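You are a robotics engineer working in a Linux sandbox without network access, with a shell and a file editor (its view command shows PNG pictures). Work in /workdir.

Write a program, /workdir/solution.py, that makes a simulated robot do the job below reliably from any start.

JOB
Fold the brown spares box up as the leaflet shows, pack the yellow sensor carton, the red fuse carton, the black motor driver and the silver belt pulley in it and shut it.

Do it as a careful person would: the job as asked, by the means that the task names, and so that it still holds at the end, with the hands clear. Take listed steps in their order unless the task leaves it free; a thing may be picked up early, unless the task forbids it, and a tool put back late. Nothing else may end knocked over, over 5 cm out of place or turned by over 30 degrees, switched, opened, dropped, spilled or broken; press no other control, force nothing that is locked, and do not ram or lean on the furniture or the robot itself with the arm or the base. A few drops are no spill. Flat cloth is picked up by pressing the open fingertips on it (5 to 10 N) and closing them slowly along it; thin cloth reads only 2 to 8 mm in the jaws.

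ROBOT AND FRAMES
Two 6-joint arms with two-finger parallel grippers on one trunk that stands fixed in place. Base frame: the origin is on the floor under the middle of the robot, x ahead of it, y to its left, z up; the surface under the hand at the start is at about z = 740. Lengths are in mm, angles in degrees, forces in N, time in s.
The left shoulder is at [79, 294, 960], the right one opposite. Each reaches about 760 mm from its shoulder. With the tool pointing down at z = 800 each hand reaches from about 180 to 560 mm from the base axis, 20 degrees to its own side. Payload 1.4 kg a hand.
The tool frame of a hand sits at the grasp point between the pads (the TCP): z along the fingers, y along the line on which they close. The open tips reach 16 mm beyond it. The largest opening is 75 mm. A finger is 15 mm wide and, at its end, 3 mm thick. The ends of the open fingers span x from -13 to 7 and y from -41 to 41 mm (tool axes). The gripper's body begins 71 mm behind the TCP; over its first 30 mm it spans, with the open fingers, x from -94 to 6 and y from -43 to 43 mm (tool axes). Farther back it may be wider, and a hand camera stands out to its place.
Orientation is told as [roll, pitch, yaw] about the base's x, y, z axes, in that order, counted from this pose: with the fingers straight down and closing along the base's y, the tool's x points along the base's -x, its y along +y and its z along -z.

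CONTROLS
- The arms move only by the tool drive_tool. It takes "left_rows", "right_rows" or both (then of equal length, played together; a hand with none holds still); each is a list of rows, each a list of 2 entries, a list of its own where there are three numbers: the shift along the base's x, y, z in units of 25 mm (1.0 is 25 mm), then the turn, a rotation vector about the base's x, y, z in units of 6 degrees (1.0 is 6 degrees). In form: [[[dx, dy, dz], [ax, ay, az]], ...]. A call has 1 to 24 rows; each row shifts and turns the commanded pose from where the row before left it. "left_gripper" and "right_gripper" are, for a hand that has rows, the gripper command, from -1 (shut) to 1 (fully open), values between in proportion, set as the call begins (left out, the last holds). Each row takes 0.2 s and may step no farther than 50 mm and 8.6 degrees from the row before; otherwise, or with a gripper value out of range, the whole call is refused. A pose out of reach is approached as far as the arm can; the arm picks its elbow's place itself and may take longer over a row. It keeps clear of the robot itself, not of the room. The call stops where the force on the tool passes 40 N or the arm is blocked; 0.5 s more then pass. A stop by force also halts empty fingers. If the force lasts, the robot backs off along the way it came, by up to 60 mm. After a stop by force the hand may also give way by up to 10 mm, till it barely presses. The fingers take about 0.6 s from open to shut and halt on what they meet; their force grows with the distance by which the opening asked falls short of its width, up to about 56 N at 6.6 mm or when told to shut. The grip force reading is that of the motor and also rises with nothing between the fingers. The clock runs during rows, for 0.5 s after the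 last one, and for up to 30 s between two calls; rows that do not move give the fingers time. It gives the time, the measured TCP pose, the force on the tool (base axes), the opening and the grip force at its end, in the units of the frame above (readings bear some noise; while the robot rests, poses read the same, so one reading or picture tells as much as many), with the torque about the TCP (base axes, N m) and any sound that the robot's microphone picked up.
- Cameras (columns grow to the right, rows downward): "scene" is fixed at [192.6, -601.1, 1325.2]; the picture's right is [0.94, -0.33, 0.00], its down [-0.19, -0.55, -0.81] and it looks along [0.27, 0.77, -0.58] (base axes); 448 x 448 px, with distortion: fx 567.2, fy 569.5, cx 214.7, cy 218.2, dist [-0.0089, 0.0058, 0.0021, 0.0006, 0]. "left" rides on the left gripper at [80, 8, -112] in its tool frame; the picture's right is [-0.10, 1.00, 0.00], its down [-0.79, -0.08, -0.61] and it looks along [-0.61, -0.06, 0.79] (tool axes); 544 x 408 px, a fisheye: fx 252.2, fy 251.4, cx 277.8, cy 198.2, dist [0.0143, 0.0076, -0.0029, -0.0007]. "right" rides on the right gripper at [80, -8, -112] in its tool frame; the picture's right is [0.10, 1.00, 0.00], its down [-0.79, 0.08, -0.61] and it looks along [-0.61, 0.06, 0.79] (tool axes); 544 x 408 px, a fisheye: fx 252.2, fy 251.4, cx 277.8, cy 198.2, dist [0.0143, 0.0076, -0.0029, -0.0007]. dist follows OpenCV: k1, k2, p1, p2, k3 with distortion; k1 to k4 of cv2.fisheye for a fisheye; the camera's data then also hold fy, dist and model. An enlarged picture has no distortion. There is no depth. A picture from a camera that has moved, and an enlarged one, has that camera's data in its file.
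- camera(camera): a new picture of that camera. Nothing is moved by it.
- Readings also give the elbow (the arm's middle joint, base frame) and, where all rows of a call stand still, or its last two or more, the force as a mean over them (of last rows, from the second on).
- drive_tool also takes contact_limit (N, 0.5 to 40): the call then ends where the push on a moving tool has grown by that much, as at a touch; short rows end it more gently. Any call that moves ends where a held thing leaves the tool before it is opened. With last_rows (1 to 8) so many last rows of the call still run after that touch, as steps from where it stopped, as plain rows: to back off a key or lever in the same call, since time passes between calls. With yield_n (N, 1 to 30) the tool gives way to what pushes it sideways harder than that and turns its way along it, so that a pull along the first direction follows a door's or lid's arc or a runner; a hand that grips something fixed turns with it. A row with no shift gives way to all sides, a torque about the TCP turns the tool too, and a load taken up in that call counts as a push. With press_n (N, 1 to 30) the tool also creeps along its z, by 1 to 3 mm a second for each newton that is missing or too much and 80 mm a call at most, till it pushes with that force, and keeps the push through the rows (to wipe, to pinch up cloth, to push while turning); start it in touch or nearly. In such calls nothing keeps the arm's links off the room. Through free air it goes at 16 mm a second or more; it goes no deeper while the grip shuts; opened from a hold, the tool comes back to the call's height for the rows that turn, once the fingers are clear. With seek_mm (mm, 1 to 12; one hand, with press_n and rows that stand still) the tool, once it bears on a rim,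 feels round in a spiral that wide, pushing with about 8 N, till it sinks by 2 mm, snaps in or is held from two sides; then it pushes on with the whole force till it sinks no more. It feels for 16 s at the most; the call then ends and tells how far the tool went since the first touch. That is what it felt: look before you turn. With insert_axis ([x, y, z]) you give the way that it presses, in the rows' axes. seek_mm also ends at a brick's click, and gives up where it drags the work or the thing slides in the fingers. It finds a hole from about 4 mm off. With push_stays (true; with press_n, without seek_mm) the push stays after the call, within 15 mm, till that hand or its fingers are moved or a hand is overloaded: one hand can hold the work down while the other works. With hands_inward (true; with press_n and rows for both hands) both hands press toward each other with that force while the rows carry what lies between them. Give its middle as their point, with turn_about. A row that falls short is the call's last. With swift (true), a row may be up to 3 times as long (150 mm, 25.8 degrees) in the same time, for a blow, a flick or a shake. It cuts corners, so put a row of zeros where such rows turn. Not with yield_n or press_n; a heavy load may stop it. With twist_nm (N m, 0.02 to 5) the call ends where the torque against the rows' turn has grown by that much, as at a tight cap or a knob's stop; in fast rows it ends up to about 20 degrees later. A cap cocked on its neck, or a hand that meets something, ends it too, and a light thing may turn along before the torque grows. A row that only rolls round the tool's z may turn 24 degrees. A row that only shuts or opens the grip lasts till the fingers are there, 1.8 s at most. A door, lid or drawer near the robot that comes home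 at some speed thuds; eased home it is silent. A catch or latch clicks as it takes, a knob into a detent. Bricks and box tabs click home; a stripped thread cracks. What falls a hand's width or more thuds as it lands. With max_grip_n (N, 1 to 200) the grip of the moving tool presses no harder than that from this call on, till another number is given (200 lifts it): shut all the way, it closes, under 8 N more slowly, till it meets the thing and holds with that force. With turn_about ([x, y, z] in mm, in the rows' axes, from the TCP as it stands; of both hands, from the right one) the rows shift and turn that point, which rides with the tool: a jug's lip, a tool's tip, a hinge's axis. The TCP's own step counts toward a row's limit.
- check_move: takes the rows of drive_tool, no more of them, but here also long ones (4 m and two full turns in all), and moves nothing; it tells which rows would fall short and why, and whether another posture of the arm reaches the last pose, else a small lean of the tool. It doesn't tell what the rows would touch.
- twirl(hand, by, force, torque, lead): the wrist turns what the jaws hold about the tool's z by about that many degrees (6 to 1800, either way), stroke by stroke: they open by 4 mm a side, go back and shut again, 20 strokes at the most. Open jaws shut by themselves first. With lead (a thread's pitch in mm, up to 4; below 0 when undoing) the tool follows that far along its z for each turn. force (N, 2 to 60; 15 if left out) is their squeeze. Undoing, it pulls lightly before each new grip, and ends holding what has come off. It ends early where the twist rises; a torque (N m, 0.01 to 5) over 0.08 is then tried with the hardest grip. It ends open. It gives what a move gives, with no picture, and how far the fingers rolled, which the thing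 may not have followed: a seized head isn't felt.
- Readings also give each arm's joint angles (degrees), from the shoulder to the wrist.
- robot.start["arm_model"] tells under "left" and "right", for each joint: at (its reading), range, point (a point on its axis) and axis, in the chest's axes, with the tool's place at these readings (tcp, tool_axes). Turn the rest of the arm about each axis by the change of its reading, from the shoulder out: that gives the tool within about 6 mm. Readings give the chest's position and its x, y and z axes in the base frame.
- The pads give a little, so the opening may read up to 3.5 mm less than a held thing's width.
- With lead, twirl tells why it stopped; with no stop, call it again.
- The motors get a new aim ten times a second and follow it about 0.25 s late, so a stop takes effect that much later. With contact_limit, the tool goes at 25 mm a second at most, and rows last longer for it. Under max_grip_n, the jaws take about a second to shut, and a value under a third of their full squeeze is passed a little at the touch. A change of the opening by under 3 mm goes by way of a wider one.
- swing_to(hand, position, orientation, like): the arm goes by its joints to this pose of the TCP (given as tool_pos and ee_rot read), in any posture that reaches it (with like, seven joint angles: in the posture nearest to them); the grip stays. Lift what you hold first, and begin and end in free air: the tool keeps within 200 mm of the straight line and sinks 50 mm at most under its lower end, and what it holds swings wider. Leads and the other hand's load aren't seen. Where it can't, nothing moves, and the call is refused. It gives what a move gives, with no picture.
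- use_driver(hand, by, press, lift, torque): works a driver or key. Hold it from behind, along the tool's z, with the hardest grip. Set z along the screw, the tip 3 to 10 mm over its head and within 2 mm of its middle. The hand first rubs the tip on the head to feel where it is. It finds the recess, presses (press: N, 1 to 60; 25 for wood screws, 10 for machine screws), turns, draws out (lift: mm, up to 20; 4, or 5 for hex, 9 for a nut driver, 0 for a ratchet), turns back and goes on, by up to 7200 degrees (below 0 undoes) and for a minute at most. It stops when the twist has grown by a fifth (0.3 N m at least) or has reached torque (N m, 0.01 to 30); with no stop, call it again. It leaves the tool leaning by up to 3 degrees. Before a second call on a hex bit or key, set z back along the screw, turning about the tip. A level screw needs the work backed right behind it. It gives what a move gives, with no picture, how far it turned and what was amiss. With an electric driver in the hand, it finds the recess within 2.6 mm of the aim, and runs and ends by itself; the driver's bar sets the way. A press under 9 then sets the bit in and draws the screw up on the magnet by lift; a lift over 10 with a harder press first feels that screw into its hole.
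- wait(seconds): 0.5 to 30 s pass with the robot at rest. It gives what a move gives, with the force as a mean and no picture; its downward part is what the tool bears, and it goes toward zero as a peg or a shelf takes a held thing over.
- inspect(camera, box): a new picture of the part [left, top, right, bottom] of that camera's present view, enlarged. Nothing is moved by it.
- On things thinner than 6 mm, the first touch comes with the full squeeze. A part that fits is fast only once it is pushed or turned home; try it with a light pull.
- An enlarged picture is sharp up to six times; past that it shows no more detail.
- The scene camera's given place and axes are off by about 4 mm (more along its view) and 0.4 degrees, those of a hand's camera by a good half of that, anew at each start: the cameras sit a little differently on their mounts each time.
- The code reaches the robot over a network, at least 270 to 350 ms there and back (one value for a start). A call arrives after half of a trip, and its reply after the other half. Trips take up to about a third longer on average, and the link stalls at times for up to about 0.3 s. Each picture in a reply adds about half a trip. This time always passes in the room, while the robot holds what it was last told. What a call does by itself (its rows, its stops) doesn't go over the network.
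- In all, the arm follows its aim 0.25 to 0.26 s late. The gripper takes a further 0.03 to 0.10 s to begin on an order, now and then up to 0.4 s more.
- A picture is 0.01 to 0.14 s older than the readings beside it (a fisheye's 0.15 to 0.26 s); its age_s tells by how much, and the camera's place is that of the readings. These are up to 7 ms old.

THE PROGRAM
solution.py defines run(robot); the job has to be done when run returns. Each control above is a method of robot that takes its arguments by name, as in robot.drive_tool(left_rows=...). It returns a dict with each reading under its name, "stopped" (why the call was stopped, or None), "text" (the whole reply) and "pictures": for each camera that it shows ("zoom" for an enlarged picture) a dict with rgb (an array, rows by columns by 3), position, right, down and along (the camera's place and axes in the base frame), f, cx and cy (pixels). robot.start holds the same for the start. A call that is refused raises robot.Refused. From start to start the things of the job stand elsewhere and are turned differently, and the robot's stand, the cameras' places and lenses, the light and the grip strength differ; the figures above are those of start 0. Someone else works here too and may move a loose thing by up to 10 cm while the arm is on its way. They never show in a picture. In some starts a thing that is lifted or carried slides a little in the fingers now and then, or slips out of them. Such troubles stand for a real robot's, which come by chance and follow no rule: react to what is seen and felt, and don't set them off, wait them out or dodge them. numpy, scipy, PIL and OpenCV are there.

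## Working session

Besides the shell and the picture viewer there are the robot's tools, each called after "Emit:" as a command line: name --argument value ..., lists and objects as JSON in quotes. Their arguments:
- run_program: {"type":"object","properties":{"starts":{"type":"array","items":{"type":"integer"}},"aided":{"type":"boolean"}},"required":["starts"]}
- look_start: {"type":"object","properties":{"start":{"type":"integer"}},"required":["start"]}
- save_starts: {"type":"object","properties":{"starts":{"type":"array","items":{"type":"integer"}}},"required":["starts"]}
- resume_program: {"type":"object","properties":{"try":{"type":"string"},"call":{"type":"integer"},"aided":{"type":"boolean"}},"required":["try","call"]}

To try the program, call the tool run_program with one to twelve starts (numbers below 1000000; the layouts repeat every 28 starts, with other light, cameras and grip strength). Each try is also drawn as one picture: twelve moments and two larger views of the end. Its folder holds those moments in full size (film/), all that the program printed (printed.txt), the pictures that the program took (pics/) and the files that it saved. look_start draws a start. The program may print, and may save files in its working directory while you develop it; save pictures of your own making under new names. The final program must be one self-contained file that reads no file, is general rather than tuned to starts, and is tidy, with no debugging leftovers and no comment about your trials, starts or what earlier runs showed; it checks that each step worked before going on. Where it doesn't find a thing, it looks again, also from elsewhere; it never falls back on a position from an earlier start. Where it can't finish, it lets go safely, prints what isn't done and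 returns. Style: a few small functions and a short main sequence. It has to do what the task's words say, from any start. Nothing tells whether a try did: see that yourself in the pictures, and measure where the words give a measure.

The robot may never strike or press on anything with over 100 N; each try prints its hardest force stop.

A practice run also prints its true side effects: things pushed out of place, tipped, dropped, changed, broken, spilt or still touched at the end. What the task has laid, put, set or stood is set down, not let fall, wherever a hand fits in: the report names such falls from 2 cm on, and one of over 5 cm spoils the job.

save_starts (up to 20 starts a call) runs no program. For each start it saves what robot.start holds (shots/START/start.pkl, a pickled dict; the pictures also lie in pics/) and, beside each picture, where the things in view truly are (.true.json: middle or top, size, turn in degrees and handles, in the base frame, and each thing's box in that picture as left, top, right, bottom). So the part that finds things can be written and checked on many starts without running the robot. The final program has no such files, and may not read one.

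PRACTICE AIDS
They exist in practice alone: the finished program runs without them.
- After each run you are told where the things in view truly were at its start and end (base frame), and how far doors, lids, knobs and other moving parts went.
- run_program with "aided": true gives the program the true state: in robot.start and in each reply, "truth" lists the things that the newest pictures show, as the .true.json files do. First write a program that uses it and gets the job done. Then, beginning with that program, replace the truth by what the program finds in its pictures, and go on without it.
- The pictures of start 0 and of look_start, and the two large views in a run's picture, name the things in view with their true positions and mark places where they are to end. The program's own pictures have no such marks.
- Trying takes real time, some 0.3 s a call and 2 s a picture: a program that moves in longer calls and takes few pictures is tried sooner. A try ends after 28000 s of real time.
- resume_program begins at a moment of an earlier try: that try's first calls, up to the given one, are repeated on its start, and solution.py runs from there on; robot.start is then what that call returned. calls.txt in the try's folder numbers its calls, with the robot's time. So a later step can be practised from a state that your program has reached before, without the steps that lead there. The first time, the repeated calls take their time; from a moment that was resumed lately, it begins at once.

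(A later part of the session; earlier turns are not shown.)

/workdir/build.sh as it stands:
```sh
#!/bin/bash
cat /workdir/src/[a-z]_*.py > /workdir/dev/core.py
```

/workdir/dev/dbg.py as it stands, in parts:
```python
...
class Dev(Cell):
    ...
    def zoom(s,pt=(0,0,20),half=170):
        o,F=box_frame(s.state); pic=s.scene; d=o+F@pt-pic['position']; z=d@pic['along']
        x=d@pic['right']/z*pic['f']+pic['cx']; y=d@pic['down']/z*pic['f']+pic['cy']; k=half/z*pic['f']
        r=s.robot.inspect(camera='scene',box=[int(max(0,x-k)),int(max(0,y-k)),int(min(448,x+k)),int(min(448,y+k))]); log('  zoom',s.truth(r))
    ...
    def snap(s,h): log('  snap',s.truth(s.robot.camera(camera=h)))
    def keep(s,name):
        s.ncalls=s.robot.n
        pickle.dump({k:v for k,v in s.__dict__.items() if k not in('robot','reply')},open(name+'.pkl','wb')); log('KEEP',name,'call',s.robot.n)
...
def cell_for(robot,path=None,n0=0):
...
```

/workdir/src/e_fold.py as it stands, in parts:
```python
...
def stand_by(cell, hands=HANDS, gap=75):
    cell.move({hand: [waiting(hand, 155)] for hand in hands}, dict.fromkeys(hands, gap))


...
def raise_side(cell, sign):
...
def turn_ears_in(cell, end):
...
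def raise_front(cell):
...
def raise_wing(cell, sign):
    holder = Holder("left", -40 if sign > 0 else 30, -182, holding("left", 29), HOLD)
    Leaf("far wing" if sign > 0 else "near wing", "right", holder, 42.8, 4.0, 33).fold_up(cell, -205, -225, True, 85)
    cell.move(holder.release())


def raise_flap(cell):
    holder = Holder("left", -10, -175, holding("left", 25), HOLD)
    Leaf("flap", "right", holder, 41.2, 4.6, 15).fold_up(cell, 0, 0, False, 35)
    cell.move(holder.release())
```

```bash
cd /workdir; cat src/d_cell.py
```

```text
# ---------------------------------------------------------------------------- robot and box together

FAULTS = {"left": np.arange(31), "right": np.arange(31, 62)}
POSE = np.arange(62, 65)
ANGLES = np.arange(65, 65 + len(NAMES))
BASE_FRAME = np.array([0, 0, TABLE]), np.eye(3)

Fit = namedtuple("Fit", "state doubt agreeing strain")


def box_frame(state):
    x, y, yaw = state[POSE]
    return np.array([x, y, TABLE]), turn(UP * yaw)


def placed(state, points, owners):
    """Base-frame places of points of the flat blank, and the panels' turns and shifts."""
    origin, frame = box_frame(state)
    turns, shifts = folded(state[ANGLES])
    turns, shifts = frame @ turns, shifts @ frame.T + origin
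    return np.einsum("nij,nj->ni", turns[owners], points) + shifts[owners], turns, shifts


def box_shape(view, state):
    return view.shape(placed(state, CONTOUR[0], CONTOUR[2])[0], CONTOUR[2])


def overlap(view, state):
    """Card-coloured less mat-coloured pixels within the box's outline."""
    return float((box_shape(view, state) * view.tone).sum())


def rim_contrast(view, state, name):
    """How well the picture shows the free rim of a panel, and of what it carries, where the state has it."""
    panel = PANELS[name]
    use = CARRIED_BY[RIM[2], NAMES.index(name)] & (RIM[0] @ panel.outward > panel.hinge + 5)
    points, turns, _ = placed(state, RIM[0][use], RIM[2][use])
    turns = turns[RIM[2][use]]
    normals = np.einsum("nij,nj->ni", turns, RIM[1][use])
    return view.contrast(*view.across(points, normals, np.cross(turns[:, :, 2], normals))[:2]).mean()


def climb(score, start, steps):
    """Pattern search for the highest score."""
    best, top = start, score(start)
    for size in (1, 0.5, 0.25, 0.125):
        for _ in range(12):
            trials = [best + sign * size * step for step in steps for sign in (1, -1)]
            scores = [score(trial) for trial in trials]
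            if max(scores) <= top:
                break
            best, top = trials[int(np.argmax(scores))], max(scores)
    return best, top


def rim_gaps(view, state, reach):
    """Misses of the box's visible rim, and their rates per camera shift and turn and per box state."""
    points, turns, shifts = placed(state, RIM[0], RIM[2])
    normals, faces = np.einsum("nij,nj->ni", turns[RIM[2]], RIM[1]), turns[RIM[2], :, 2]
    sight = view.place - points
    points = points - faces * (np.sign((sight * normals).sum(1) * (sight * faces).sum(1)) * CARD / 2)[:, None]
    pixels, outward, slopes = view.across(points, normals, np.cross(faces, normals))
    beyond = sample(box_shape(view, state), (pixels + 5 * outward)[:, None] / 2, cv2.INTER_NEAREST)[:, 0]
    gaps, found = view.card_edges(pixels, outward, reach)
    use = found & (beyond == 0)
    points, slopes = points[use], slopes[use]
    hinges = np.einsum("kij,kj->ki", turns, HINGES) + shifts
    swings = np.cross(np.einsum("kij,kj->ki", turns, HINGE_AXES), points[:, None] - hinges)
    by_angle = np.einsum("nki,ni->nk", swings, slopes) * CARRIED_BY[RIM[2][use]] * RAD
    by_yaw = np.cross(points - box_frame(state)[0], slopes)[:, 2] * RAD
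    return gaps[use], -np.c_[slopes, np.cross(points - view.place, slopes) * RAD], np.c_[slopes[:, :2], by_yaw, by_angle]


class Cell:
    """The robot, with one running estimate of its arms' faults, the box's pose and its crease angles."""

    def __init__(self, robot):
        self.robot, self.reply = robot, robot.start
        self.arms = {hand: Arm(hand, robot.start) for hand in HANDS}
        self.state = np.r_[FAULT_MEAN, FAULT_MEAN, 350, 50, 0, np.zeros(len(NAMES))]
        self.doubt = np.diag(np.r_[FAULT_SPREAD, FAULT_SPREAD, 200, 200, 90, np.full(len(NAMES), 0.01)] ** 2)
        for hand in HANDS:
            self.resume(hand)

    def joints(self, hand):
        return np.array(self.reply[hand + "_joint angles"])[JOINTS]

    def reading(self, hand):
        """The tool's place and axes as the robot reads them."""
        roll, pitch, yaw = self.reply[hand + "_ee_rot"]
        return np.array(self.reply[hand + "_tool_pos"], float), turn(UP * yaw) @ turn(V * pitch) @ turn(U * roll) @ DOWNWARD

    def gap(self, hand):
        return self.reply[hand + "_finger_gap"]

    def tip(self, hand, tip=(0, 0, 15.5)):
        """Where a point of the tool is in the box frame."""
        arm = self.arms[hand]
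        place, axes = arm.true_pose(arm.bent(self.joints(hand)), self.state[FAULTS[hand]])
        origin, frame = box_frame(self.state)
        return (place + axes @ tip - origin) @ frame

    def resume(self, hand, command=None):
        """Goes on from where the arm is."""
        arm = self.arms[hand]
        arm.joints, arm.lag, arm.spring = self.joints(hand), np.zeros(6), np.zeros(6)
        arm.command = command or self.reading(hand)
        arm.goal = *arm.true_pose(arm.joints, self.state[FAULTS[hand]]), np.zeros(3)

    def move(self, ways, gaps=None, hold=1, frame=None):
        """Takes the hands along their ways together, then rests for some rows; gaps are finger openings."""
        frame, gaps = frame or box_frame(self.state), gaps or {}
        arms = {hand: copy(self.arms[hand]) for hand in HANDS if hand in ways or hand in gaps}
        paths = {hand: arm.commands(ways.get(hand, []), *frame, self.state[FAULTS[hand]]) for hand, arm in arms.items()}
        self.arms.update(arms)
        while any(paths.values()) or hold:
            paths, hold = self.drive(paths, gaps, hold), 0

    def drive(self, paths, gaps, hold):
        """Commands as much of the paths as one call takes, and returns what is left of them."""
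        starts = {hand: self.arms[hand].command for hand in paths}
        paths = {hand: [starts[hand]] + within_rows(starts[hand], path) for hand, path in paths.items()}
        count = max(map(len, paths.values())) + hold
        paths = {hand: (path + path[-1:] * count)[:count] for hand, path in paths.items()}
        self.reply = self.robot.drive_tool(**{hand + "_rows": rows_of(path[:25]) for hand, path in paths.items()},
                                           **{hand + "_gripper": gap / 37.5 - 1 for hand, gap in gaps.items()})
        stopped, done = self.reply["stopped"], min(24, count - 1)
        if stopped:
            row = re.search(r"row (\d+)", stopped)
            done = max(1, int(row[1]) - 1) if row else done - 1
            paths = {hand: paths.get(hand, [self.arms[hand].command] * count) for hand in HANDS}
        for hand, path in paths.items():
            self.arms[hand].command = self.reading(hand) if stopped else path[done]
        if "held thing left" not in stopped if stopped else "short" in self.reply["text"]:
            raise Trouble(stopped or "a move fell short")
        return {hand: path[done + 1:] or path[-1:] * bool(stopped) for hand, path in paths.items()}

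    def pause(self, seconds):
        self.reply = self.robot.wait(seconds=seconds)

    def feasible(self, hand, choices):
        """The first of some lists of ways that the hand can follow with room to spare."""
        for ways in choices:
            arm = copy(self.arms[hand])
            arm.margin = 6
            try:
                arm.commands(ways, *box_frame(self.state), self.state[FAULTS[hand]])
                return ways
            except Trouble:
                continue
        raise Trouble(f"the {hand} hand cannot reach its work")

    def borne(self, hand):
        """How much of the force that the hand should push with meets resistance, from about 0 to 1."""
        arm = self.arms[hand]
        return (arm.joints + arm.spring - self.joints(hand)) * SERVO @ arm.spring / (arm.spring * SERVO @ arm.spring)

    def miss(self, hand, way):
        return way.point - self.tip(hand, way.tip)

    def insist(self, hand, way, direction, rounds=3):
        """Pushes on along a direction until the hand has got to a way's point; returns the lead that this took."""
        aim = way.point
        for _ in range(rounds):
            short = self.miss(hand, way) @ direction
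            if short < 2:
                break
            aim = aim + direction * min(short + 1, 12)
            self.move({hand: [way._replace(point=aim)]})
        return aim - way.point

    def swing(self, hand, point, axes):
        """Takes a hand by its joints to a point over the table; its command is then known for sure."""
        place, tilt = BASE_FRAME[0] + point, axes @ DOWNWARD
        euler = np.array([np.arctan2(tilt[2, 1], tilt[2, 2]), -np.arcsin(tilt[2, 0]), np.arctan2(tilt[1, 0], tilt[0, 0])])
        self.reply = self.robot.swing_to(hand=hand, position=place.tolist(), orientation=(euler / RAD).tolist())
        self.resume(hand, (place, axes))

    def angle(self, name):
        return self.state[ANGLES[NAMES.index(name)]]

    def expect(self, name, angle, spread=6.0):
        """Notes that a crease has been worked and should now stand near this angle."""
        index = ANGLES[NAMES.index(name)]
        self.forget([index], [angle], [spread])

    def forget(self, indices, values, spreads):
        self.state[indices] = values
        self.doubt[indices, :] = self.doubt[:, indices] = 0
        self.doubt[indices, indices] = np.square(spreads)

    def aim_camera(self, hand, view, state):
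        """Sets the view's camera pose; returns its shift and turn per unit of each fault."""
        arm, joints = self.arms[hand], self.joints(hand)
        mount = np.median(arm.mounts, axis=0) if arm.mounts else np.zeros(6)
        place, axes = arm.forward(joints)[:2]
        effects = arm.fault_effects(joints)
        error = effects @ state[FAULTS[hand]]
        axes = turn(error[3:]) @ axes
        stalk = axes @ (MOUNTS[hand][0] + mount[:3])
        view.place, view.axes = place + error[:3] + stalk, axes @ turn(mount[3:]) @ MOUNTS[hand][1]
        return np.r_[effects[:3] - skew(stalk) @ effects[3:] * RAD, effects[3:]]

    def view(self, hand):
        arm = self.arms[hand]
        view = View(self.robot.camera(camera=hand)["pictures"][hand], arm.cast)
        arm.cast = view.cast
        if not arm.goal[2].any():
            arm.trim += 0.25 * np.clip(arm.joints - self.joints(hand), -1, 1)
        if len(arm.mounts) < 5 and self.gap(hand) > 74.5:
            arm.mounts.append(camera_mount(hand, view))
        self.forget(FAULTS[hand][REMAINDER], 0, FAULT_SPREAD[REMAINDER])
        self.aim_camera(hand, view, self.state)
        return view

    def fit(self, hand, view, guess, leeway):
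        """The estimate that fits the box's rim in a view, if the box may have moved by leeway."""
        doubt, state = self.doubt.copy(), guess.copy()
        doubt[POSE, POSE] += np.square([leeway, leeway, leeway / 3])
        stiffness = np.linalg.inv(doubt)
        for reach in (24, 16, 10, 6, 4, 3, 3):
            by_fault = self.aim_camera(hand, view, state)
            gaps, by_camera, by_box = rim_gaps(view, state, reach)
            slopes = np.zeros((len(gaps), len(state)))
            slopes[:, FAULTS[hand]], slopes[:, POSE[0]:] = by_camera @ by_fault, by_box
            step, total = robust_step(slopes, gaps, max(0.5, reach / 5), stiffness, self.state - state, looseness=6)
            state += step
        change = state - self.state
        return Fit(state, np.linalg.inv(total), int((np.abs(gaps - slopes @ step) < 1).sum()), change @ stiffness @ change)

    def update(self, hand, view, guess, leeway):
        """Takes a view into the estimate and notes in it how many rim points agree."""
        fit = self.fit(hand, view, self.state, leeway)
        if fit.strain > 15 or np.abs(guess - fit.state)[POSE].max() > 8:
            others = self.fit(hand, view, guess, leeway), self.fit(hand, view, guess, 80)
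            fit = max(zip((fit, *others), (0, 0, 12)), key=lambda f: f[0].agreeing / 3 - f[0].strain - f[1])[0]
        view.agreeing = fit.agreeing if fit.agreeing >= 30 and fit.strain < 60 else 0
        if view.agreeing:
            self.state, self.doubt = fit.state, fit.doubt
        self.aim_camera(hand, view, self.state)
        return view

    def look(self, hand, creases=(), leeway=1.0):
        """Finds the box anew in a hand's picture, with no trust in the named creases' angles."""
        view, axes = self.view(hand), np.eye(len(self.state))
        for name in creases:
            change = axes[ANGLES[NAMES.index(name)]]
            changes = np.arange(-60 if name.endswith(" ear") else 0, 121, 3) - self.angle(name)
            states = self.state + change * changes[:, None]
            scores = [rim_contrast(view, state, name) + overlap(view, state) / 1000 for state in states]
            self.expect(name, self.angle(name) + changes[np.argmax(scores)], 4)
        guess, _ = climb(lambda s: overlap(view, s) - 4 * np.linalg.norm((s - self.state)[POSE] * [1, 1, 3]),
                         self.state, axes[POSE] * [[24], [24], [8]])
        return self.update(hand, view, guess, leeway)

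    def find_blank(self, hand):
        """Searches a hand's picture for the flat blank, wherever it lies."""
        view, axes = self.view(hand), np.eye(len(self.state))
        seeds = []
        for yaw in range(-180, 180, 30):
            for y in (-150, 50, 250):
                seed = self.state.copy()
                seed[POSE] = 340, y, yaw
                seeds.append(climb(lambda s: overlap(view, s), seed, axes[POSE] * [[60], [60], [20]]))
        guess = max(seeds, key=lambda seed: seed[1])[0]
        self.forget(POSE, guess[POSE], [40, 40, 15])
        return self.update(hand, view, guess, 0)
```

```bash
cd /workdir; cat src/e_fold.py; cat dev/dbg.py
```

```text
# ---------------------------------------------------------------------------- folding

OWN_SIDE = {"left": 1, "right": -1}
OTHER = {"left": "right", "right": "left"}
CORNER = np.array([6.6, 0, 15.5])   # of the fingertips, on the camera's side
HOLD = 22
SETTING_TIME = 4                    # for which a crease is held bent, so that it springs back less
CARD_IN_JAWS = 1.0                  # the opening reads more than this with card between the fingers


def abreast(hand, pitch, lean=0.0):
    """Jaws along u and the camera on the hand's own side, leaning to that side by pitch and toward u by lean."""
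    return stance(90 * OWN_SIDE[hand], pitch, lean * OWN_SIDE[hand])


def waiting(hand, distance=100):
    """Where a hand has a good view of the box."""
    return Way((0, distance * OWN_SIDE[hand], 115), abreast(hand, 10))


def stand_by(cell, hands=HANDS, gap=75):
    cell.move({hand: [waiting(hand, 155)] for hand in hands}, dict.fromkeys(hands, gap))


def press_ways(u, v, axes, force, height=75):
    """Ways that bring shut fingers down on the card and hold it on the mat with a force."""
    spot = (u, v, CARD)
    return [Way((u, v, height), axes, CORNER), Way((u, v, 16), axes, CORNER), Way(spot, axes, CORNER, pace=5),
            Way(spot, axes, CORNER, force * UP / 2), Way(spot, axes, CORNER, force)]


def slide_blank(cell, target):
    """Drags the flat blank by its two ends, under the fingertips, to a pose (x, y, yaw)."""
    start = cell.state[POSE].copy()
    spots = {"left": [(0, 160), (60, 160), (110, 100)], "right": [(0, -290), (50, -285), (100, -220)]}
    down, along, up = {}, {}, {}
    for hand in HANDS:
        paths = [[turn(UP * yaw) @ [*spot, CARD] + [x, y, 0] for x, y, yaw in np.linspace(start, target, 7)] for spot in spots[hand]]
        path, axes = max(paths, key=lambda p: min(p[0][0], 240)), abreast(hand, 10)
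        down[hand] = press_ways(*path[0][:2], axes, -7 * UP)
        along[hand] = [Way(b, axes, CORNER, 3.6 * (b - a) / (np.linalg.norm(b - a) + 0.5) - 7 * UP, 20) for a, b in zip(path, path[1:])]
        up[hand] = [Way(path[-1], axes, CORNER, -7 * UP), Way(path[-1], axes, CORNER), Way(path[-1] + 40 * UP, axes, CORNER)]
    for ways in down, along, up:
        cell.move(ways, dict.fromkeys(HANDS, 0), frame=BASE_FRAME)
    cell.forget(POSE, target, [15, 15, 5])


def place_blank(cell, target):
    """Slides the blank until it lies where both hands can work round it."""
    for _ in range(4):
        miss = target - cell.state[POSE]
        if (np.abs(miss) < [9, 15, 4]).all():
            return
        stand_by(cell)
        slide_blank(cell, target)
        stand_by(cell)
        cell.look("left", leeway=10)
        cell.look("right")


def holding(hand, lean):
    """Jaws along v and the camera toward the robot, leaning to the hand's own side."""
    return stance(180 + 20 * OWN_SIDE[hand], 0, lean * OWN_SIDE[hand])


class Holder:
    """A hand that pins the card to the mat at a spot."""

    def __init__(self, hand, u, v, axes, force):
        self.hand, self.spot, self.ways = hand, np.array([u, v, CARD]), press_ways(u, v, axes, -force * UP)

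    def hover(self):
        return {self.hand: self.ways[:1]}

    def press(self):
        return {self.hand: self.ways[1:]}

    def brace(self, force):
        return {self.hand: [self.ways[-1]._replace(force=self.ways[-1].force + force)]}

    def release(self):
        return {self.hand: self.ways[2::-1]}


class Leaf:
    """A panel whose parent lies flat, and the hands that fold it up; lift is the force this takes at its rim."""

    SPAN = 40

    def __init__(self, name, hand, holder, length, lift, pitch):
        self.name, self.hand, self.holder, self.length, self.lift, self.pitch = name, hand, holder, length, lift, pitch
        self.outward = PANELS[name].outward
        self.outer = V * np.sign(self.axes(0)[:, 1] @ self.outward)
        self.nail, self.pad = CORNER - 2.3 * self.outer, CORNER + self.SPAN / 2 * self.outer

    def axes(self, lean):
        """Jaws across the crease, leaning toward it."""
        if self.outward[0]:
            return abreast(self.hand, self.pitch, -self.outward[0] * lean)
        return stance(180, self.pitch, -self.outward[1] * lean)

    def rim(self, along, angle):
        """The lower edge of the rim at a crease angle, and the panel's direction and normal."""
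        crease = np.cross(self.outward, UP)
        radial, normal = turn(crease * angle) @ self.outward, turn(crease * angle) @ UP
        hinge = self.outward * PANELS[self.name].hinge + np.abs(crease) * along + UP * CARD / 2
        return hinge + radial * self.length - normal * CARD / 2, radial, normal

    def beside(self, along, height, lean=0, tip=CORNER, force=(0, 0, 0), pace=30):
        return Way(self.rim(along, 0)[0] + 17 * self.outward + height * UP, self.axes(lean), tip, force, pace)

    def landing(self, along, lean, tip):
        """Ways that set a fingertip on the mat beside the flat panel."""
        return [*[self.beside(along, 32, lean, tip)] * 2, self.beside(along, 14, lean, tip, pace=10),
                self.beside(along, 0, lean, tip, pace=4), self.beside(along, 0, lean, tip, -3 * UP)]

    def pry(self, cell, along, push):
        """Pushes the flat rim toward the other hand with shut fingers, and carries it up a little by friction."""
        rim = self.rim(along, 0)[0]
        line = (self.holder.spot - rim) * [1, 1, 0]
        inward = push * line / -(line @ self.outward)
        touch = Way(rim + 3 * self.outward, self.axes(3), self.nail, -3 * self.outward - 4 * UP, 10)
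        cell.move({self.hand: self.landing(along, 3, self.nail) + [touch]}, {self.hand: 0}, hold=0)
        sunk = -cell.miss(self.hand, touch)[2] * UP
        ways = [Way(rim + sunk, self.axes(2), self.nail, inward - down * UP) for down in (3, 3, 1)]
        for angle in range(4, 37, 4):
            rim, radial, normal = self.rim(along, angle)
            force = self.lift * min(angle / 13, 1) * normal + turn(np.cross(self.outward, UP) * angle) @ inward
            ways.append(Way(rim + sunk, self.axes(np.clip(angle - 14, 2, 16)), self.nail, force))
        cell.move({self.hand: ways, **self.holder.brace(-0.65 * inward)})
        cell.move({self.hand: [self.beside(along, 35), self.beside(along, 75)], **self.holder.brace(0)})

    def sweep(self, along, first, last, undercut):
        """Ways that set the outer finger under the raised rim and lead the panel round its crease."""
        axes, flush, start = self.axes(-undercut), 90 - undercut, self.rim(along, first)[0]
        deepest = 0.3 * self.length
        depth = np.clip(start[2] - 2, 4, deepest)
        if start[2] > deepest + 5:
            outside = start + 17 * self.outward
            ways = [*[Way(outside + 20 * UP, axes, self.pad)] * 2, Way(outside - depth * UP, axes, self.pad, pace=12)]
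        else:
            ways = self.landing(along, -undercut, self.pad)
            ways += [Way(self.rim(along, 0)[0] - 3 * self.outward, axes, self.pad, -5 * self.outward - 2.5 * UP, 8)] * 3
        for angle in np.linspace(first + 4, last, int(last - first) // 8 + 1):
            rim, radial, normal = self.rim(along, angle)
            reach = np.interp(angle, [flush - self.length / 3, flush + 20], [depth, deepest])
            force = np.interp(angle, [first, first + 35], [0.75, 1]) * np.interp(angle, [flush, flush + 20], [1, 1.3]) * normal
            force -= np.interp(angle, [25, 70], [1.25, 0]) * radial
            ways.append(Way(rim - reach * self.rim(along, max(angle, flush))[1], axes, self.pad, force * self.lift))
        return ways

    def flatten(self, cell, along, way):
        """Goes on from a way well past the upright and presses the panel flat on its parent."""
        lag = cell.insist(self.hand, way, -self.outward)
        arc = [self.rim(along, angle) for angle in range(136, 177, 10)]
        ways = [way._replace(point=rim - 12 * radial + lag * part, force=normal * force)
                for (rim, radial, normal), force, part in zip(arc, np.linspace(6, 17, 5), np.linspace(1, 0.3, 5))]
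        cell.move({self.hand: ways, **self.holder.brace(0)}, hold=3)
        cell.pause(SETTING_TIME)
        cell.move({self.hand: [each._replace(force=(0, 0, 0)) for each in (ways[2], way)]}, hold=0)

    def lead(self, cell, along, flat):
        """Leads the raised panel upright, or on till it lies flat, and lets it spring back."""
        first, last = cell.angle(self.name), 126 if flat else 92
        ways = cell.feasible(self.hand, (self.sweep(along, first, last, undercut) for undercut in (15, 10, 5, 0)))
        cell.move({self.hand: ways, **self.holder.brace(2.5 * self.outward)})
        if flat:
            self.flatten(cell, along, ways[-1])
        away = ways[-1]._replace(point=ways[-1].point + 45 * self.outward + 30 * UP, force=(0, 0, 0))
        cell.move({self.hand: [away, self.beside(along, 75)], **self.holder.brace(0)})

    def fold_up(self, cell, pry_at, along, flat, enough):
        """Folds the panel to the last angle, again and again until it stays up far enough."""
        hand, holder = self.hand, self.holder
        cell.move({hand: [self.beside(pry_at, 75)], **holder.hover()}, dict.fromkeys(HANDS, 0))
        cell.look(holder.hand, leeway=3)
        cell.move(holder.press())
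        cell.look(hand, leeway=5)
        for push in np.array([2.9, 2.6, 3.2, 2.9]) * self.lift:
            if cell.angle(self.name) < 15:
                self.pry(cell, pry_at, push)
                cell.expect(self.name, 10, 4)
                cell.look(hand, leeway=8)
            cell.move({}, {hand: self.SPAN}, hold=2)
            self.lead(cell, along, flat)
            carried = [name for name in NAMES if PANELS[name].parent == self.name]
            for name in carried:
                cell.expect(name, -35 if flat else 10, 15)
            cell.look(hand, [self.name], leeway=6)
            if cell.angle(self.name) > enough:
                return
        raise Trouble(f"the {self.name} does not come up")


def raise_side(cell, sign):
    hand = "left" if sign > 0 else "right"
    own, holder = OWN_SIDE[hand], OTHER[hand]
    holder = Holder(holder, -44 if sign > 0 else 33, -26 * own, holding(holder, 29), HOLD)
    side = "far" if sign > 0 else "near"
    Leaf(side + " side", hand, holder, 50.5, 4.0, 33).fold_up(cell, 0, 20 * own, True, 76)
    cell.move(holder.release())


def on_panel(cell, name, point, angles):
    """Box-frame place of a point of a panel, and the panel's turn, were some creases at other angles."""
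    turns, shifts = folded([angles.get(crease, cell.angle(crease)) for crease in NAMES])
    k = NAMES.index(name)
    return turns[k] @ point + shifts[k], turns[k]


def ear_ways(cell, name, hand, azimuth, first, last):
    """Ways on which the jaws twist an ear in, holding its side wall upright, and ease it back to where it will rest."""
    sign, end = np.sign(PANELS[name].outline[0])
    reach = 42 if azimuth * end > 0 else 33
    ways = []
    for angle in *np.linspace(first, last, 11), 0.8 * last, 0.6 * last - 4:
        point = on_panel(cell, name, (sign * 110, end * (73 + reach), CARD / 2), {name: min(angle, 146), PANELS[name].parent: 90})[0]
        lean = turn(U * OWN_SIDE[hand] * np.interp(angle, [10, 70], [-14, 0])) @ turn(V * -6 * sign)
        ways.append(Way(point, lean @ stance(azimuth + sign * end * angle)))
    return ways


def turn_ear_in(cell, name, hand):
    """Takes an ear loosely between the fingers and twists it in as far as the wrist goes."""
    sign, end = np.sign(PANELS[name].outline[0])
    lasts = [last for last in (154, 144, 134, 64, 52, 40, 28) if last > cell.angle(name) + 45]
    ways = cell.feasible(hand, (ear_ways(cell, name, hand, azimuth, cell.angle(name) + ahead, last)
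                                for last in lasts for ahead in (0, 12, 24) for azimuth in (90, -90)))
    top = on_panel(cell, name, (sign * 124, end * 110, CARD / 2), {})[0]
    start, rest = ways[0]._replace(point=np.r_[top[:2], ways[0].point[2]]), ways[-1]
    cell.move({hand: [start._replace(point=start.point + 42 * UP)] * 2 + [start._replace(pace=14)]}, {hand: 46})
    cell.move({}, {hand: 7}, hold=2)
    cell.move({hand: [ways[0]._replace(pace=6), *ways[1:-2]]})
    cell.pause(SETTING_TIME)
    cell.move({hand: ways[-2:]}, hold=0)
    cell.move({hand: [rest, rest, rest._replace(point=rest.point + 40 * UP, pace=20), waiting(hand)]}, {hand: 30})


def turn_ears_in(cell, end):
    worker = "left" if end == "front" else "right"
    holder = Holder(OTHER[worker], 0, 162 if end == "back" else -170, abreast(OTHER[worker], 22), 16)
    cell.move({worker: [waiting(worker)], **holder.hover()}, {holder.hand: 0})
    cell.move(holder.press())
    names = [f"{side} {end} ear" for side in ("far", "near")]
    cell.look(worker, names, leeway=5)
    for name in names:
        for _ in range(4):
            if cell.angle(name) > 62:
                break
            turn_ear_in(cell, name, worker)
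            cell.expect(PANELS[name].parent, cell.angle(PANELS[name].parent), 5)
            cell.look(worker, [name])
    cell.move(holder.release())


def roll_over(cell, leaf):
    """Rolls the inner wall over the ears with one finger while the other backs the front wall, then pinches it home."""
    span, ways = 35, []
    # front wall, roll beyond it, inward and downward force: the wall is drawn off the ears as the roll meets them
    stages = [(cell.angle("front wall"), 0, 0.5, -0.5), (70, 0, 1, -0.3), (88, 3, 1.2, 0), (91, 25, 2.8, 1.2), (91, 48, 3.5, 3),
              (91, 66, 2.5, 4.2), (90, 80, 1, 5), (88, 95, 0, 6), (88, 110, -0.5, 7), (90, 125, -0.5, 7), (90, 138, -0.5, 7)]
    for wall, over, inward, down in stages:
        angles = {"front wall": wall, "wall top": over * 0.6, "inner wall": over * 0.4}
        point = on_panel(cell, "inner wall", (0, 134.3 + np.interp(over, [90, 135], [27, 32]), 0), angles)[0]
        axes = leaf.axes(np.interp(over, [80, 135], [-26, -10]))
        ways.append(Way(point, axes, CORNER - (span / 2 + 1.5) * leaf.outer, -inward * V - down * UP, 9))
    outside = ways[0]._replace(point=ways[0].point + 32 * V, force=(0, 0, 0), pace=30)
    cell.move({leaf.hand: [outside._replace(point=outside.point + 25 * UP), outside]}, {leaf.hand: span})
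    cell.move({leaf.hand: ways}, hold=0)
    hand = leaf.hand
    cell.move({hand: [Way((0, 66, 21), leaf.axes(0), CORNER, -3 * UP, 5)]}, {hand: 24})
    cell.move({hand: [Way((0, 67, 11), leaf.axes(6), CORNER, -3 * UP, 4)]}, {hand: 29}, hold=2)
    cell.move({hand: [Way((0, 75, 12), leaf.axes(6), CORNER, pace=4)]}, {hand: 0}, hold=3)
    cell.move({hand: [Way((0, 73.3, 14), leaf.axes(0), CORNER, -4 * UP)]}, hold=3)
    cell.move({hand: [Way((0, 73.3, 20), leaf.axes(0), CORNER)] * 2 + [Way((0, 73.3, 80), leaf.axes(0), CORNER), waiting(hand)]}, {hand: 40})


def raise_front(cell):
    holder = Holder("right", -8, -25, holding("right", 18), 18)
    leaf = Leaf("front wall", "left", holder, 105.3, 2.3, 15)
    leaf.fold_up(cell, 0, 0, False, 25)
    cell.keep('wall')
    roll_over(cell, leaf)
    cell.move(holder.release())


def raise_wing(cell, sign):
    holder = Holder("left", -40 if sign > 0 else 30, -182, holding("left", 29), HOLD)
    Leaf("far wing" if sign > 0 else "near wing", "right", holder, 42.8, 4.0, 33).fold_up(cell, -205, -225, True, 85)
    cell.move(holder.release())


def raise_flap(cell):
    holder = Holder("left", -10, -175, holding("left", 25), HOLD)
    Leaf("flap", "right", holder, 41.2, 4.6, 15).fold_up(cell, 0, 0, False, 35)
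    cell.move(holder.release())
import pickle, time, re, numpy as np, cv2
from core import *
import core
np.set_printoptions(precision=1,suppress=True,linewidth=200)
def log(*a):
    with open('log.txt','a') as f: print(*a,file=f)
def I(v): return '('+','.join('%d'%round(x) for x in v)+')'
def overlay(view,state,path=None,scale=1.5):
    im=cv2.resize(view.lens['rgb'][...,::-1],None,fx=scale,fy=scale)
    for y in view.pixels(placed(state,RIM[0],RIM[2])[0]): cv2.circle(im,tuple(int(c) for c in (y+.5)*scale),0,(255,255,0),-1)
    if path: cv2.imwrite(path,im)
    return im
def short(n): return ''.join(w[0] for w in n.replace('right','near').replace('left','far').replace('lid wing','g').replace('wing','g').replace('lid flap','flap').split()).upper()
class Dev(Cell):
    trace=False; n=0
    def truth(s,r):
        t=r.get('truth') or []; last=s.__dict__.setdefault('last',{}); out=[]
        for x in t:
            if 'now' in x and 'spares' in x['name']:
                k=short(x['name'][17:])
                if abs(x['now']-last.get(k,0))>1.9: last[k]=x['now']; out.append('%s=%.0f'%(k,x['now']))
            elif x['name']=='brown spares box':
                p=np.array([*x['centre'],(x['yaw']%360)-180,x['tilt']])
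                if np.abs(p-last.get('pose',0)).max()>1.9: last['pose']=p; out.append(I(p))
        return ' '.join(out)
    def move(s,ways,gaps=None,hold=1,frame=None):
        if s.trace and len(ways)==1:
            (h,ws),=ways.items()
            if len(ws)>s.trace:
                for i in range(0,len(ws),s.trace): s.move({h:ws[i:i+s.trace]},gaps,0,frame)
                return
        try: Cell.move(s,ways,gaps,hold,frame)
        except Trouble as e:
            log('TROUBLE',e,[l[:200] for l in s.reply['text'].split('\n') if 'short' in l]); raise
        o,F=frame or box_frame(s.state); o2,F2=box_frame(s.state)
        snd=[l for l in s.reply['text'].split('\n') if re.search('sound|heard|click|thud',l)]
        log('t%.0f'%s.reply['t'],*['%s%se%s%s'%(h[0],I(w[-1].point),I((o2+F2@s.tip(h,w[-1].tip)-o)@F-w[-1].point),(' g%.2g'%s.gap(h) if .5<s.gap(h)<74 else '')+(' b%.1f'%s.borne(h) if s.arms[h].spring.any() else '')) for h,w in ways.items() if len(w)],s.truth(s.reply),*snd)
    def drive(s,*a):
        r=Cell.drive(s,*a)
        if s.reply['stopped']: log('[left tool]')
        return r
    def update(s,hand,view,guess,leeway):
        b=s.state.copy(); Cell.update(s,hand,view,guess,leeway); s.n+=1
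        overlay(view,s.state,'pics/fit%03d.jpg'%s.n)
        log(' L%d'%s.n,hand[0],view.agreeing,I(s.state[POSE]),*['%s=%.0f'%(short(n),a) for n,a,o in zip(NAMES,s.state[ANGLES],s.__dict__.setdefault('seen',np.zeros(len(NAMES)))) if abs(a-o)>1.9]); s.seen=s.state[ANGLES].copy()
        return view
    def zoom(s,pt=(0,0,20),half=170):
        o,F=box_frame(s.state); pic=s.scene; d=o+F@pt-pic['position']; z=d@pic['along']
        x=d@pic['right']/z*pic['f']+pic['cx']; y=d@pic['down']/z*pic['f']+pic['cy']; k=half/z*pic['f']
        r=s.robot.inspect(camera='scene',box=[int(max(0,x-k)),int(max(0,y-k)),int(min(448,x+k)),int(min(448,y+k))]); log('  zoom',s.truth(r))
    def note(s,n,v): pass
    def snap(s,h): log('  snap',s.truth(s.robot.camera(camera=h)))
    def keep(s,name):
        s.ncalls=s.robot.n
        pickle.dump({k:v for k,v in s.__dict__.items() if k not in('robot','reply')},open(name+'.pkl','wb')); log('KEEP',name,'call',s.robot.n)
class Count:
    def __init__(s,r): s.r=r; s.n=0; s.start=r.start; s.Refused=r.Refused
    def __getattr__(s,k):
        def f(**kw):
            out=getattr(s.r,k)(**kw); s.n+=1; return out
        return f
def cell_for(robot,path=None,n0=0):
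    robot=Count(robot)
    import os; os.makedirs('pics',exist_ok=True)
    if path is None:
        c=Dev(robot); c.scene={k:v for k,v in robot.start['pictures']['scene'].items() if k!='rgb'}; return c
    import glob; r,n=path.split('/')
    c=Dev.__new__(Dev); c.__dict__.update(pickle.load(open(glob.glob(f'/workdir/runs/{r}_*/{n}.pkl')[0],'rb'))); c.robot=robot; c.reply=robot.start; c.n=0; c.trace=False; robot.n=getattr(c,'ncalls',n0)
    return c
```

```bash
cd /workdir; cat tmp/t6.py; cat dev/coll.py; cat lg; ./build.sh; python tmp/t6.py
```

```text
import sys; sys.path.insert(0,'dev')
from coll import *
P=[(380,70,0),(368,85,7),(400,55,-6),(415,62,0)]
for s in (1,-1): dry('wing%d'%s,lambda c:raise_wing(c,s),P)
dry('flap',raise_flap,P)
dry('wall',raise_front,P)
import pickle,numpy as np
from core import *
_st=pickle.load(open('/workdir/shots/9/start.pkl','rb')); ARMS={h:Arm(h,_st) for h in HANDS}
def links(h,p,R):
    a=ARMS[h]; q=a.inverse(p,R)
    if q is None: return None
    p,R,Jm,pt=a.forward(q); ax=Jm[3:].T
    def fr(o,x,y): x=unit(x-y*(x@y)); return o,np.stack([x,y,np.cross(x,y)],1)
    c=p+R@[-44,0,-166.6]; z=R[:,2]; out=unit(np.cross(ax[3],-z)); 
    return [(p,R*[1,1 if h=='left' else -1,1]),fr(c,np.cross(ax[3],unit(pt[3]-c-ax[3]*((pt[3]-c)@ax[3]))),ax[3]),fr(pt[3],pt[3]-pt[2],ax[3]),fr(pt[2],pt[2]-pt[1],ax[3])]
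def centres(F,L,S): return np.array([F[l][0]+F[l][1]@s[:3] for l,s in zip(L,S)])
try: L_,S_=pickle.load(open('/workdir/dev/spheres.pkl','rb'))
except Exception: pass
def clearance(a,b):
    A,B=centres(links('left',*a),L_,S_),centres(links('right',*b),L_,S_)
    d=np.linalg.norm(A[:,None]-B,axis=-1)-S_[:,3][:,None]-S_[:,3]; k=np.unravel_index(d.argmin(),d.shape)
    return d.min(),k
G=np.array([(6,43,-71,0),(6,-43,-71,0),(-94,43,-71,0),(-94,-43,-71,0),(6,43,-101,0),(6,-43,-101,0),(-94,43,-101,0),(-94,-43,-101,0),(-44,0,-130,30),(-44,0,-160,30),(85,8,-120,18),(0,0,10,7),(-20,0,-30,15)],float)
def plate(a):
    A=a[0]+G[:,:3]@a[1].T
    return (np.hypot(np.maximum(A[:,0]-155,0),np.maximum(A[:,2]-880,0))+np.minimum(A[:,0]-155,0)*(A[:,2]<880)-G[:,3]).min()
class Dry(Cell):
    """runs the actions without a robot and notes the least clearances"""
    def __init__(s,pose):
        class R: start=_st
        Cell.__init__(s,R); s.state[POSE]=pose; s.notes=[]; s.gaps=dict.fromkeys(HANDS,75)
        for h,y in (('left',200),('right',-140)):
            a=s.arms[h]; a.command=np.array([330,y,880.]),abreast(h,10); a.joints=a.inverse(*a.command); a.goal=*a.command,np.zeros(3)
    def look(s,h,creases=(),leeway=0):
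        for n in creases: s.expect(n,(-38 if len(creases)>1 else 25 if s.angle(n)<0 and ('near' in n) else 72) if n.endswith(" ear") else 45 if "wall" in n else 90)
        class V: agreeing=100
        return V
    def gap(s,h): return s.gaps[h]
    def pause(s,*a): pass
    dwell=0
    def zoom(s,*a): pass
    def keep(s,*a): pass
    def snap(s,*a): pass
    def tip(s,h,tip=(0,0,15.5)):
        p,R,_=s.arms[h].goal; o,F=box_frame(s.state); return (p+R@tip-o)@F
    def miss(s,h,w): return np.zeros(3)
    def move(s,ways,gaps=None,hold=1,frame=None):
        frame=frame or box_frame(s.state); P={}; sl=99
        for h in HANDS:
            a=s.arms[h]; p,R=a.command; P[h]=[(p,R)]
            P[h]+=within_rows(a.command,a.commands(ways.get(h,[]),*frame,s.state[FAULTS[h]])); a.command=P[h][-1]
            if len(P[h])>1: sl=min([sl]+[a.slack(a.inverse(*x)) for x in P[h][1::3]])
        n=max(map(len,P.values())); c=[]
        for i in list(range(1,n,2))+[n-1]:
            x=[P[h][min(i,len(P[h])-1)] for h in HANDS]; k=clearance(*x); c.append((k[0],min(map(plate,x)),*k[1]))
        g=[s.arms[h].goal[:2] for h in HANDS]; c=np.array(c)
        k=clearance(*g); k=(k[0],*k[1]) if k[0]<c[:,0].min() else c[c[:,0].argmin(),[0,2,3]]; s.notes.append((k[0],c[:,1].min(),sl,n,k[1],k[2]))
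POSES=[(350,70,0),(325,70,0),(395,50,0),(340,50,-10),(340,90,10),(330,130,30)]
def dry(name,f,poses=POSES[:1]+POSES[2:]):
    out=[]
    for p in poses:
        c=Dry(p)
        try: f(c); N=np.array(c.notes); out.append('%3.0f@%d(%d,%d) %3.0f@%d %2.0f'%(N[:,0].min(),N[:,0].argmin(),*N[N[:,0].argmin(),4:],N[:,1].min(),N[:,1].argmin(),N[:,2].min()))
        except Trouble as e: out.append('REACH@%d %s'%(len(c.notes),str(e).split()[1]))
    print('%-22s'%name,' | '.join(out))
#!/bin/bash
d=$(ls -d /workdir/runs/* | tail -1); echo $d; sed 's/  */ /g; s/ *$//' $d/log.txt | tail -n ${1:-1000} | tr '\n' '|'; echo; ls $d/pics 2>/dev/null | grep zoom.png | sed 's/.png//' | tr '\n' ' '
wing1                   30@6(21,7)  31@4 15 |  26@6(21,7)  35@4 15 |  32@3(21,7)  39@7 21 |  30@6(21,7)  66@4 16
wing-1                  16@3(13,6)  17@6  8 |  16@3(13,6)  32@6 14 |  16@3(13,6)  35@6 10 |  16@3(13,6)  52@6 15
flap                    24@3(22,9)  60@4 40 |  18@3(21,9)  65@4 40 |  22@3(22,9)  67@4 39 |  20@3(22,9)  94@3 39
wall                    -0@11(21,19)  83@7 40 |   1@11(21,19)  50@6 37 |   3@11(21,19)  97@7 37 |   5@11(21,19) 116@7 38
```

View /workdir/start0/pics/000_scene.png

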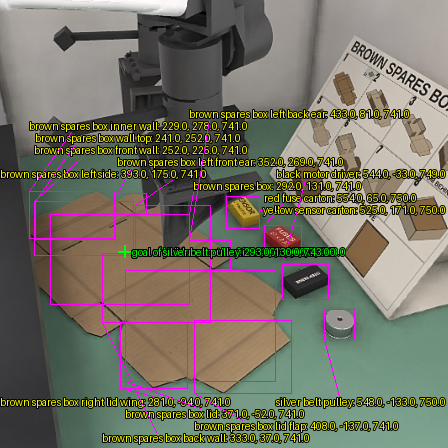

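```bash
cd /workdir; sed -i 's/Holder("right", -8, -25, holding("right", 18), 18)/Holder("right", -4, -38, holding("right", 24), 18)/' src/e_fold.py; ./build.sh; python tmp/t6.py
cat > solution.py <<'E'
import sys; sys.path.insert(0,'/workdir/dev')
from dbg import *
def run(robot):
    c=cell_for(robot,'037/flat')
    raise_side(c,1); raise_side(c,-1)
    turn_ears_in(c,'front'); turn_ears_in(c,'back')
    raise_front(c)
    stand_by(c); c.snap('left'); c.zoom(); c.keep('front')
    raise_wing(c,1); c.zoom(); raise_wing(c,-1); c.zoom(); raise_flap(c); stand_by(c); c.zoom(); c.keep('lid')
E
```

```text
wing1                   30@6(21,7)  31@4 15 |  26@6(21,7)  35@4 15 |  32@3(21,7)  39@7 21 |  30@6(21,7)  66@4 16
wing-1                  16@3(13,6)  17@6  8 |  16@3(13,6)  32@6 14 |  16@3(13,6)  35@6 10 |  16@3(13,6)  52@6 15
flap                    24@3(22,9)  60@4 40 |  18@3(21,9)  65@4 40 |  22@3(22,9)  67@4 39 |  20@3(22,9)  94@3 39
wall                    32@11(21,19)  77@4 40 |  32@11(21,19)  50@6 37 |  35@11(21,19)  89@7 37 |  37@11(21,19) 111@4 38
```

Emit:
resume_program --try "037_start10" --call 26 --aided true

```text
start 10: the program crashed; ended at 491 s after 161 calls; force stops 0; side effects: spares box lid is still touched; picture: runs/056_start10/film.png
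truly, at the start (base frame, mm): brown spares box middle [367.0, 24.0, 741.0], turned 157.0 degrees; yellow sensor carton middle [565.0, 170.0, 750.0], turned 21.0 degrees; brown spares box inside top [367.0, 22.0, 743.0], turned 157.0 degrees; red fuse carton middle [617.0, 71.0, 750.0], turned 158.0 degrees; black motor driver middle [631.0, -19.0, 749.0], turned -92.0 degrees; silver belt pulley middle [624.0, -140.0, 750.0], turned -59.0 degrees; yellow plug middle [303.0, -431.0, 746.0], turned -90.0 degrees; yellow plug middle [303.0, -471.0, 746.0], turned -90.0 degrees; yellow plug middle [303.0, -391.0, 746.0], turned -90.0 degrees; yellow plug middle [303.0, -511.0, 746.0], turned -90.0 degrees; brown spares box right front ear middle [307.0, 161.0, 741.0], turned to -0.0 degrees (shut 90.0, open 0.0); brown spares box right side middle [267.0, 67.0, 741.0], turned to -0.0 degrees (shut 90.0, open 0.0); yellow lead middle [460.0, -432.0, 743.0]; yellow lead middle [460.0, -472.0, 743.0]; brown spares box front wall middle [408.0, 118.0, 741.0], turned to -0.0 degrees (shut 90.0, open 0.0); brown spares box wall top middle [419.0, 144.0, 741.0], turned to -0.0 degrees (shut 90.0, open 0.0)
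truly, at the end (base frame, mm): brown spares box middle [425.0, 61.0, 742.0], turned -180.0 degrees; yellow sensor carton middle [582.0, 172.0, 750.0], turned 14.0 degrees; brown spares box inside top [425.0, 59.0, 743.0], turned -180.0 degrees; red fuse carton middle [617.0, 71.0, 750.0], turned 158.0 degrees; black motor driver middle [631.0, -19.0, 749.0], turned -92.0 degrees; silver belt pulley middle [624.0, -140.0, 750.0], turned -59.0 degrees; brown spares box lid middle [426.0, -138.0, 741.0], turned to 0.1 degrees (shut 90.0, open 0.0); brown spares box right lid wing middle [327.0, -142.0, 742.0], turned to 0.3 degrees (shut 90.0, open 0.0); brown spares box back wall middle [425.0, -41.0, 741.0], turned to -0.1 degrees (shut 90.0, open 0.0); brown spares box right back ear middle [369.0, -18.0, 767.0], turned to 79.4 degrees (shut 90.0, open 0.0); brown spares box left lid wing middle [510.0, -141.0, 760.0], turned to 76.9 degrees (shut 90.0, open 0.0); brown spares box lid flap middle [426.0, -231.0, 742.0], turned to 0.2 degrees (shut 90.0, open 0.0); brown spares box left back ear middle [480.0, -19.0, 766.0], turned to 76.5 degrees (shut 90.0, open 0.0); brown spares box right side middle [341.0, 60.0, 767.0], turned to 90.1 degrees (shut 90.0, open 0.0); brown spares box left side middle [508.0, 61.0, 767.0], turned to 91.9 degrees (shut 90.0, open 0.0); yellow plug middle [617.0, -391.0, 746.0], turned -90.0 degrees
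truly, parts that move: brown spares box right front ear turns from 90 (shut) to 0 (open) degrees: -0 at the start, -78.9 to 144.6 on the way, 87.3 at the end; brown spares box right side turns from 90 (shut) to 0 (open) degrees: -0 at the start, -0 to 161.3 on the way, 90.1 at the end; brown spares box front wall turns from 90 (shut) to 0 (open) degrees: -0 at the start, -1.8 to 90 on the way, 49.8 at the end; brown spares box wall top turns from 90 (shut) to 0 (open) degrees: -0 at the start, -0.2 to 97.1 on the way, 54.3 at the end; brown spares box inner wall turns from 90 (shut) to 0 (open) degrees: 0 at the start, -0.6 to 27.2 on the way, 10.9 at the end; brown spares box lid turns from 90 (shut) to 0 (open) degrees: -0 at the start, -0.1 to 0.7 on the way, 0.1 at the end; brown spares box back wall turns from 90 (shut) to 0 (open) degrees: 0 at the start, -0.9 to 3.1 on the way, -0.1 at the end; brown spares box right lid wing turns from 90 (shut) to 0 (open) degrees: 0 at the start, 0 to 0.3 on the way, 0.3 at the end
Traceback (most recent call last):
  File "solution.py", line 9, in run
    raise_wing(c,1); c.zoom(); raise_wing(c,-1); c.zoom(); raise_flap(c); stand_by(c); c.zoom(); c.keep('lid')
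    ~~~~~~~~~~^^^^^
  File "/workdir/dev/core.py", line 933, in raise_wing
    Leaf("far wing" if sign > 0 else "near wing", "right", holder, 42.8, 4.0, 33).fold_up(cell, -205, -225, True, 85)
    ~~~~~~~~~~~~~~~~~~~~~~~~~~~~~~~~~~~~~~~~~~~~~~~~~~~~~~~~~~~~~~~~~~~~~~~~~~~~~~~~~~~~~^^^^^^^^^^^^^^^^^^^^^^^^^^^^
  File "/workdir/dev/core.py", line 836, in fold_up
    raise Trouble(f"the {self.name} does not come up")
core.Trouble: the far wing does not come up
```

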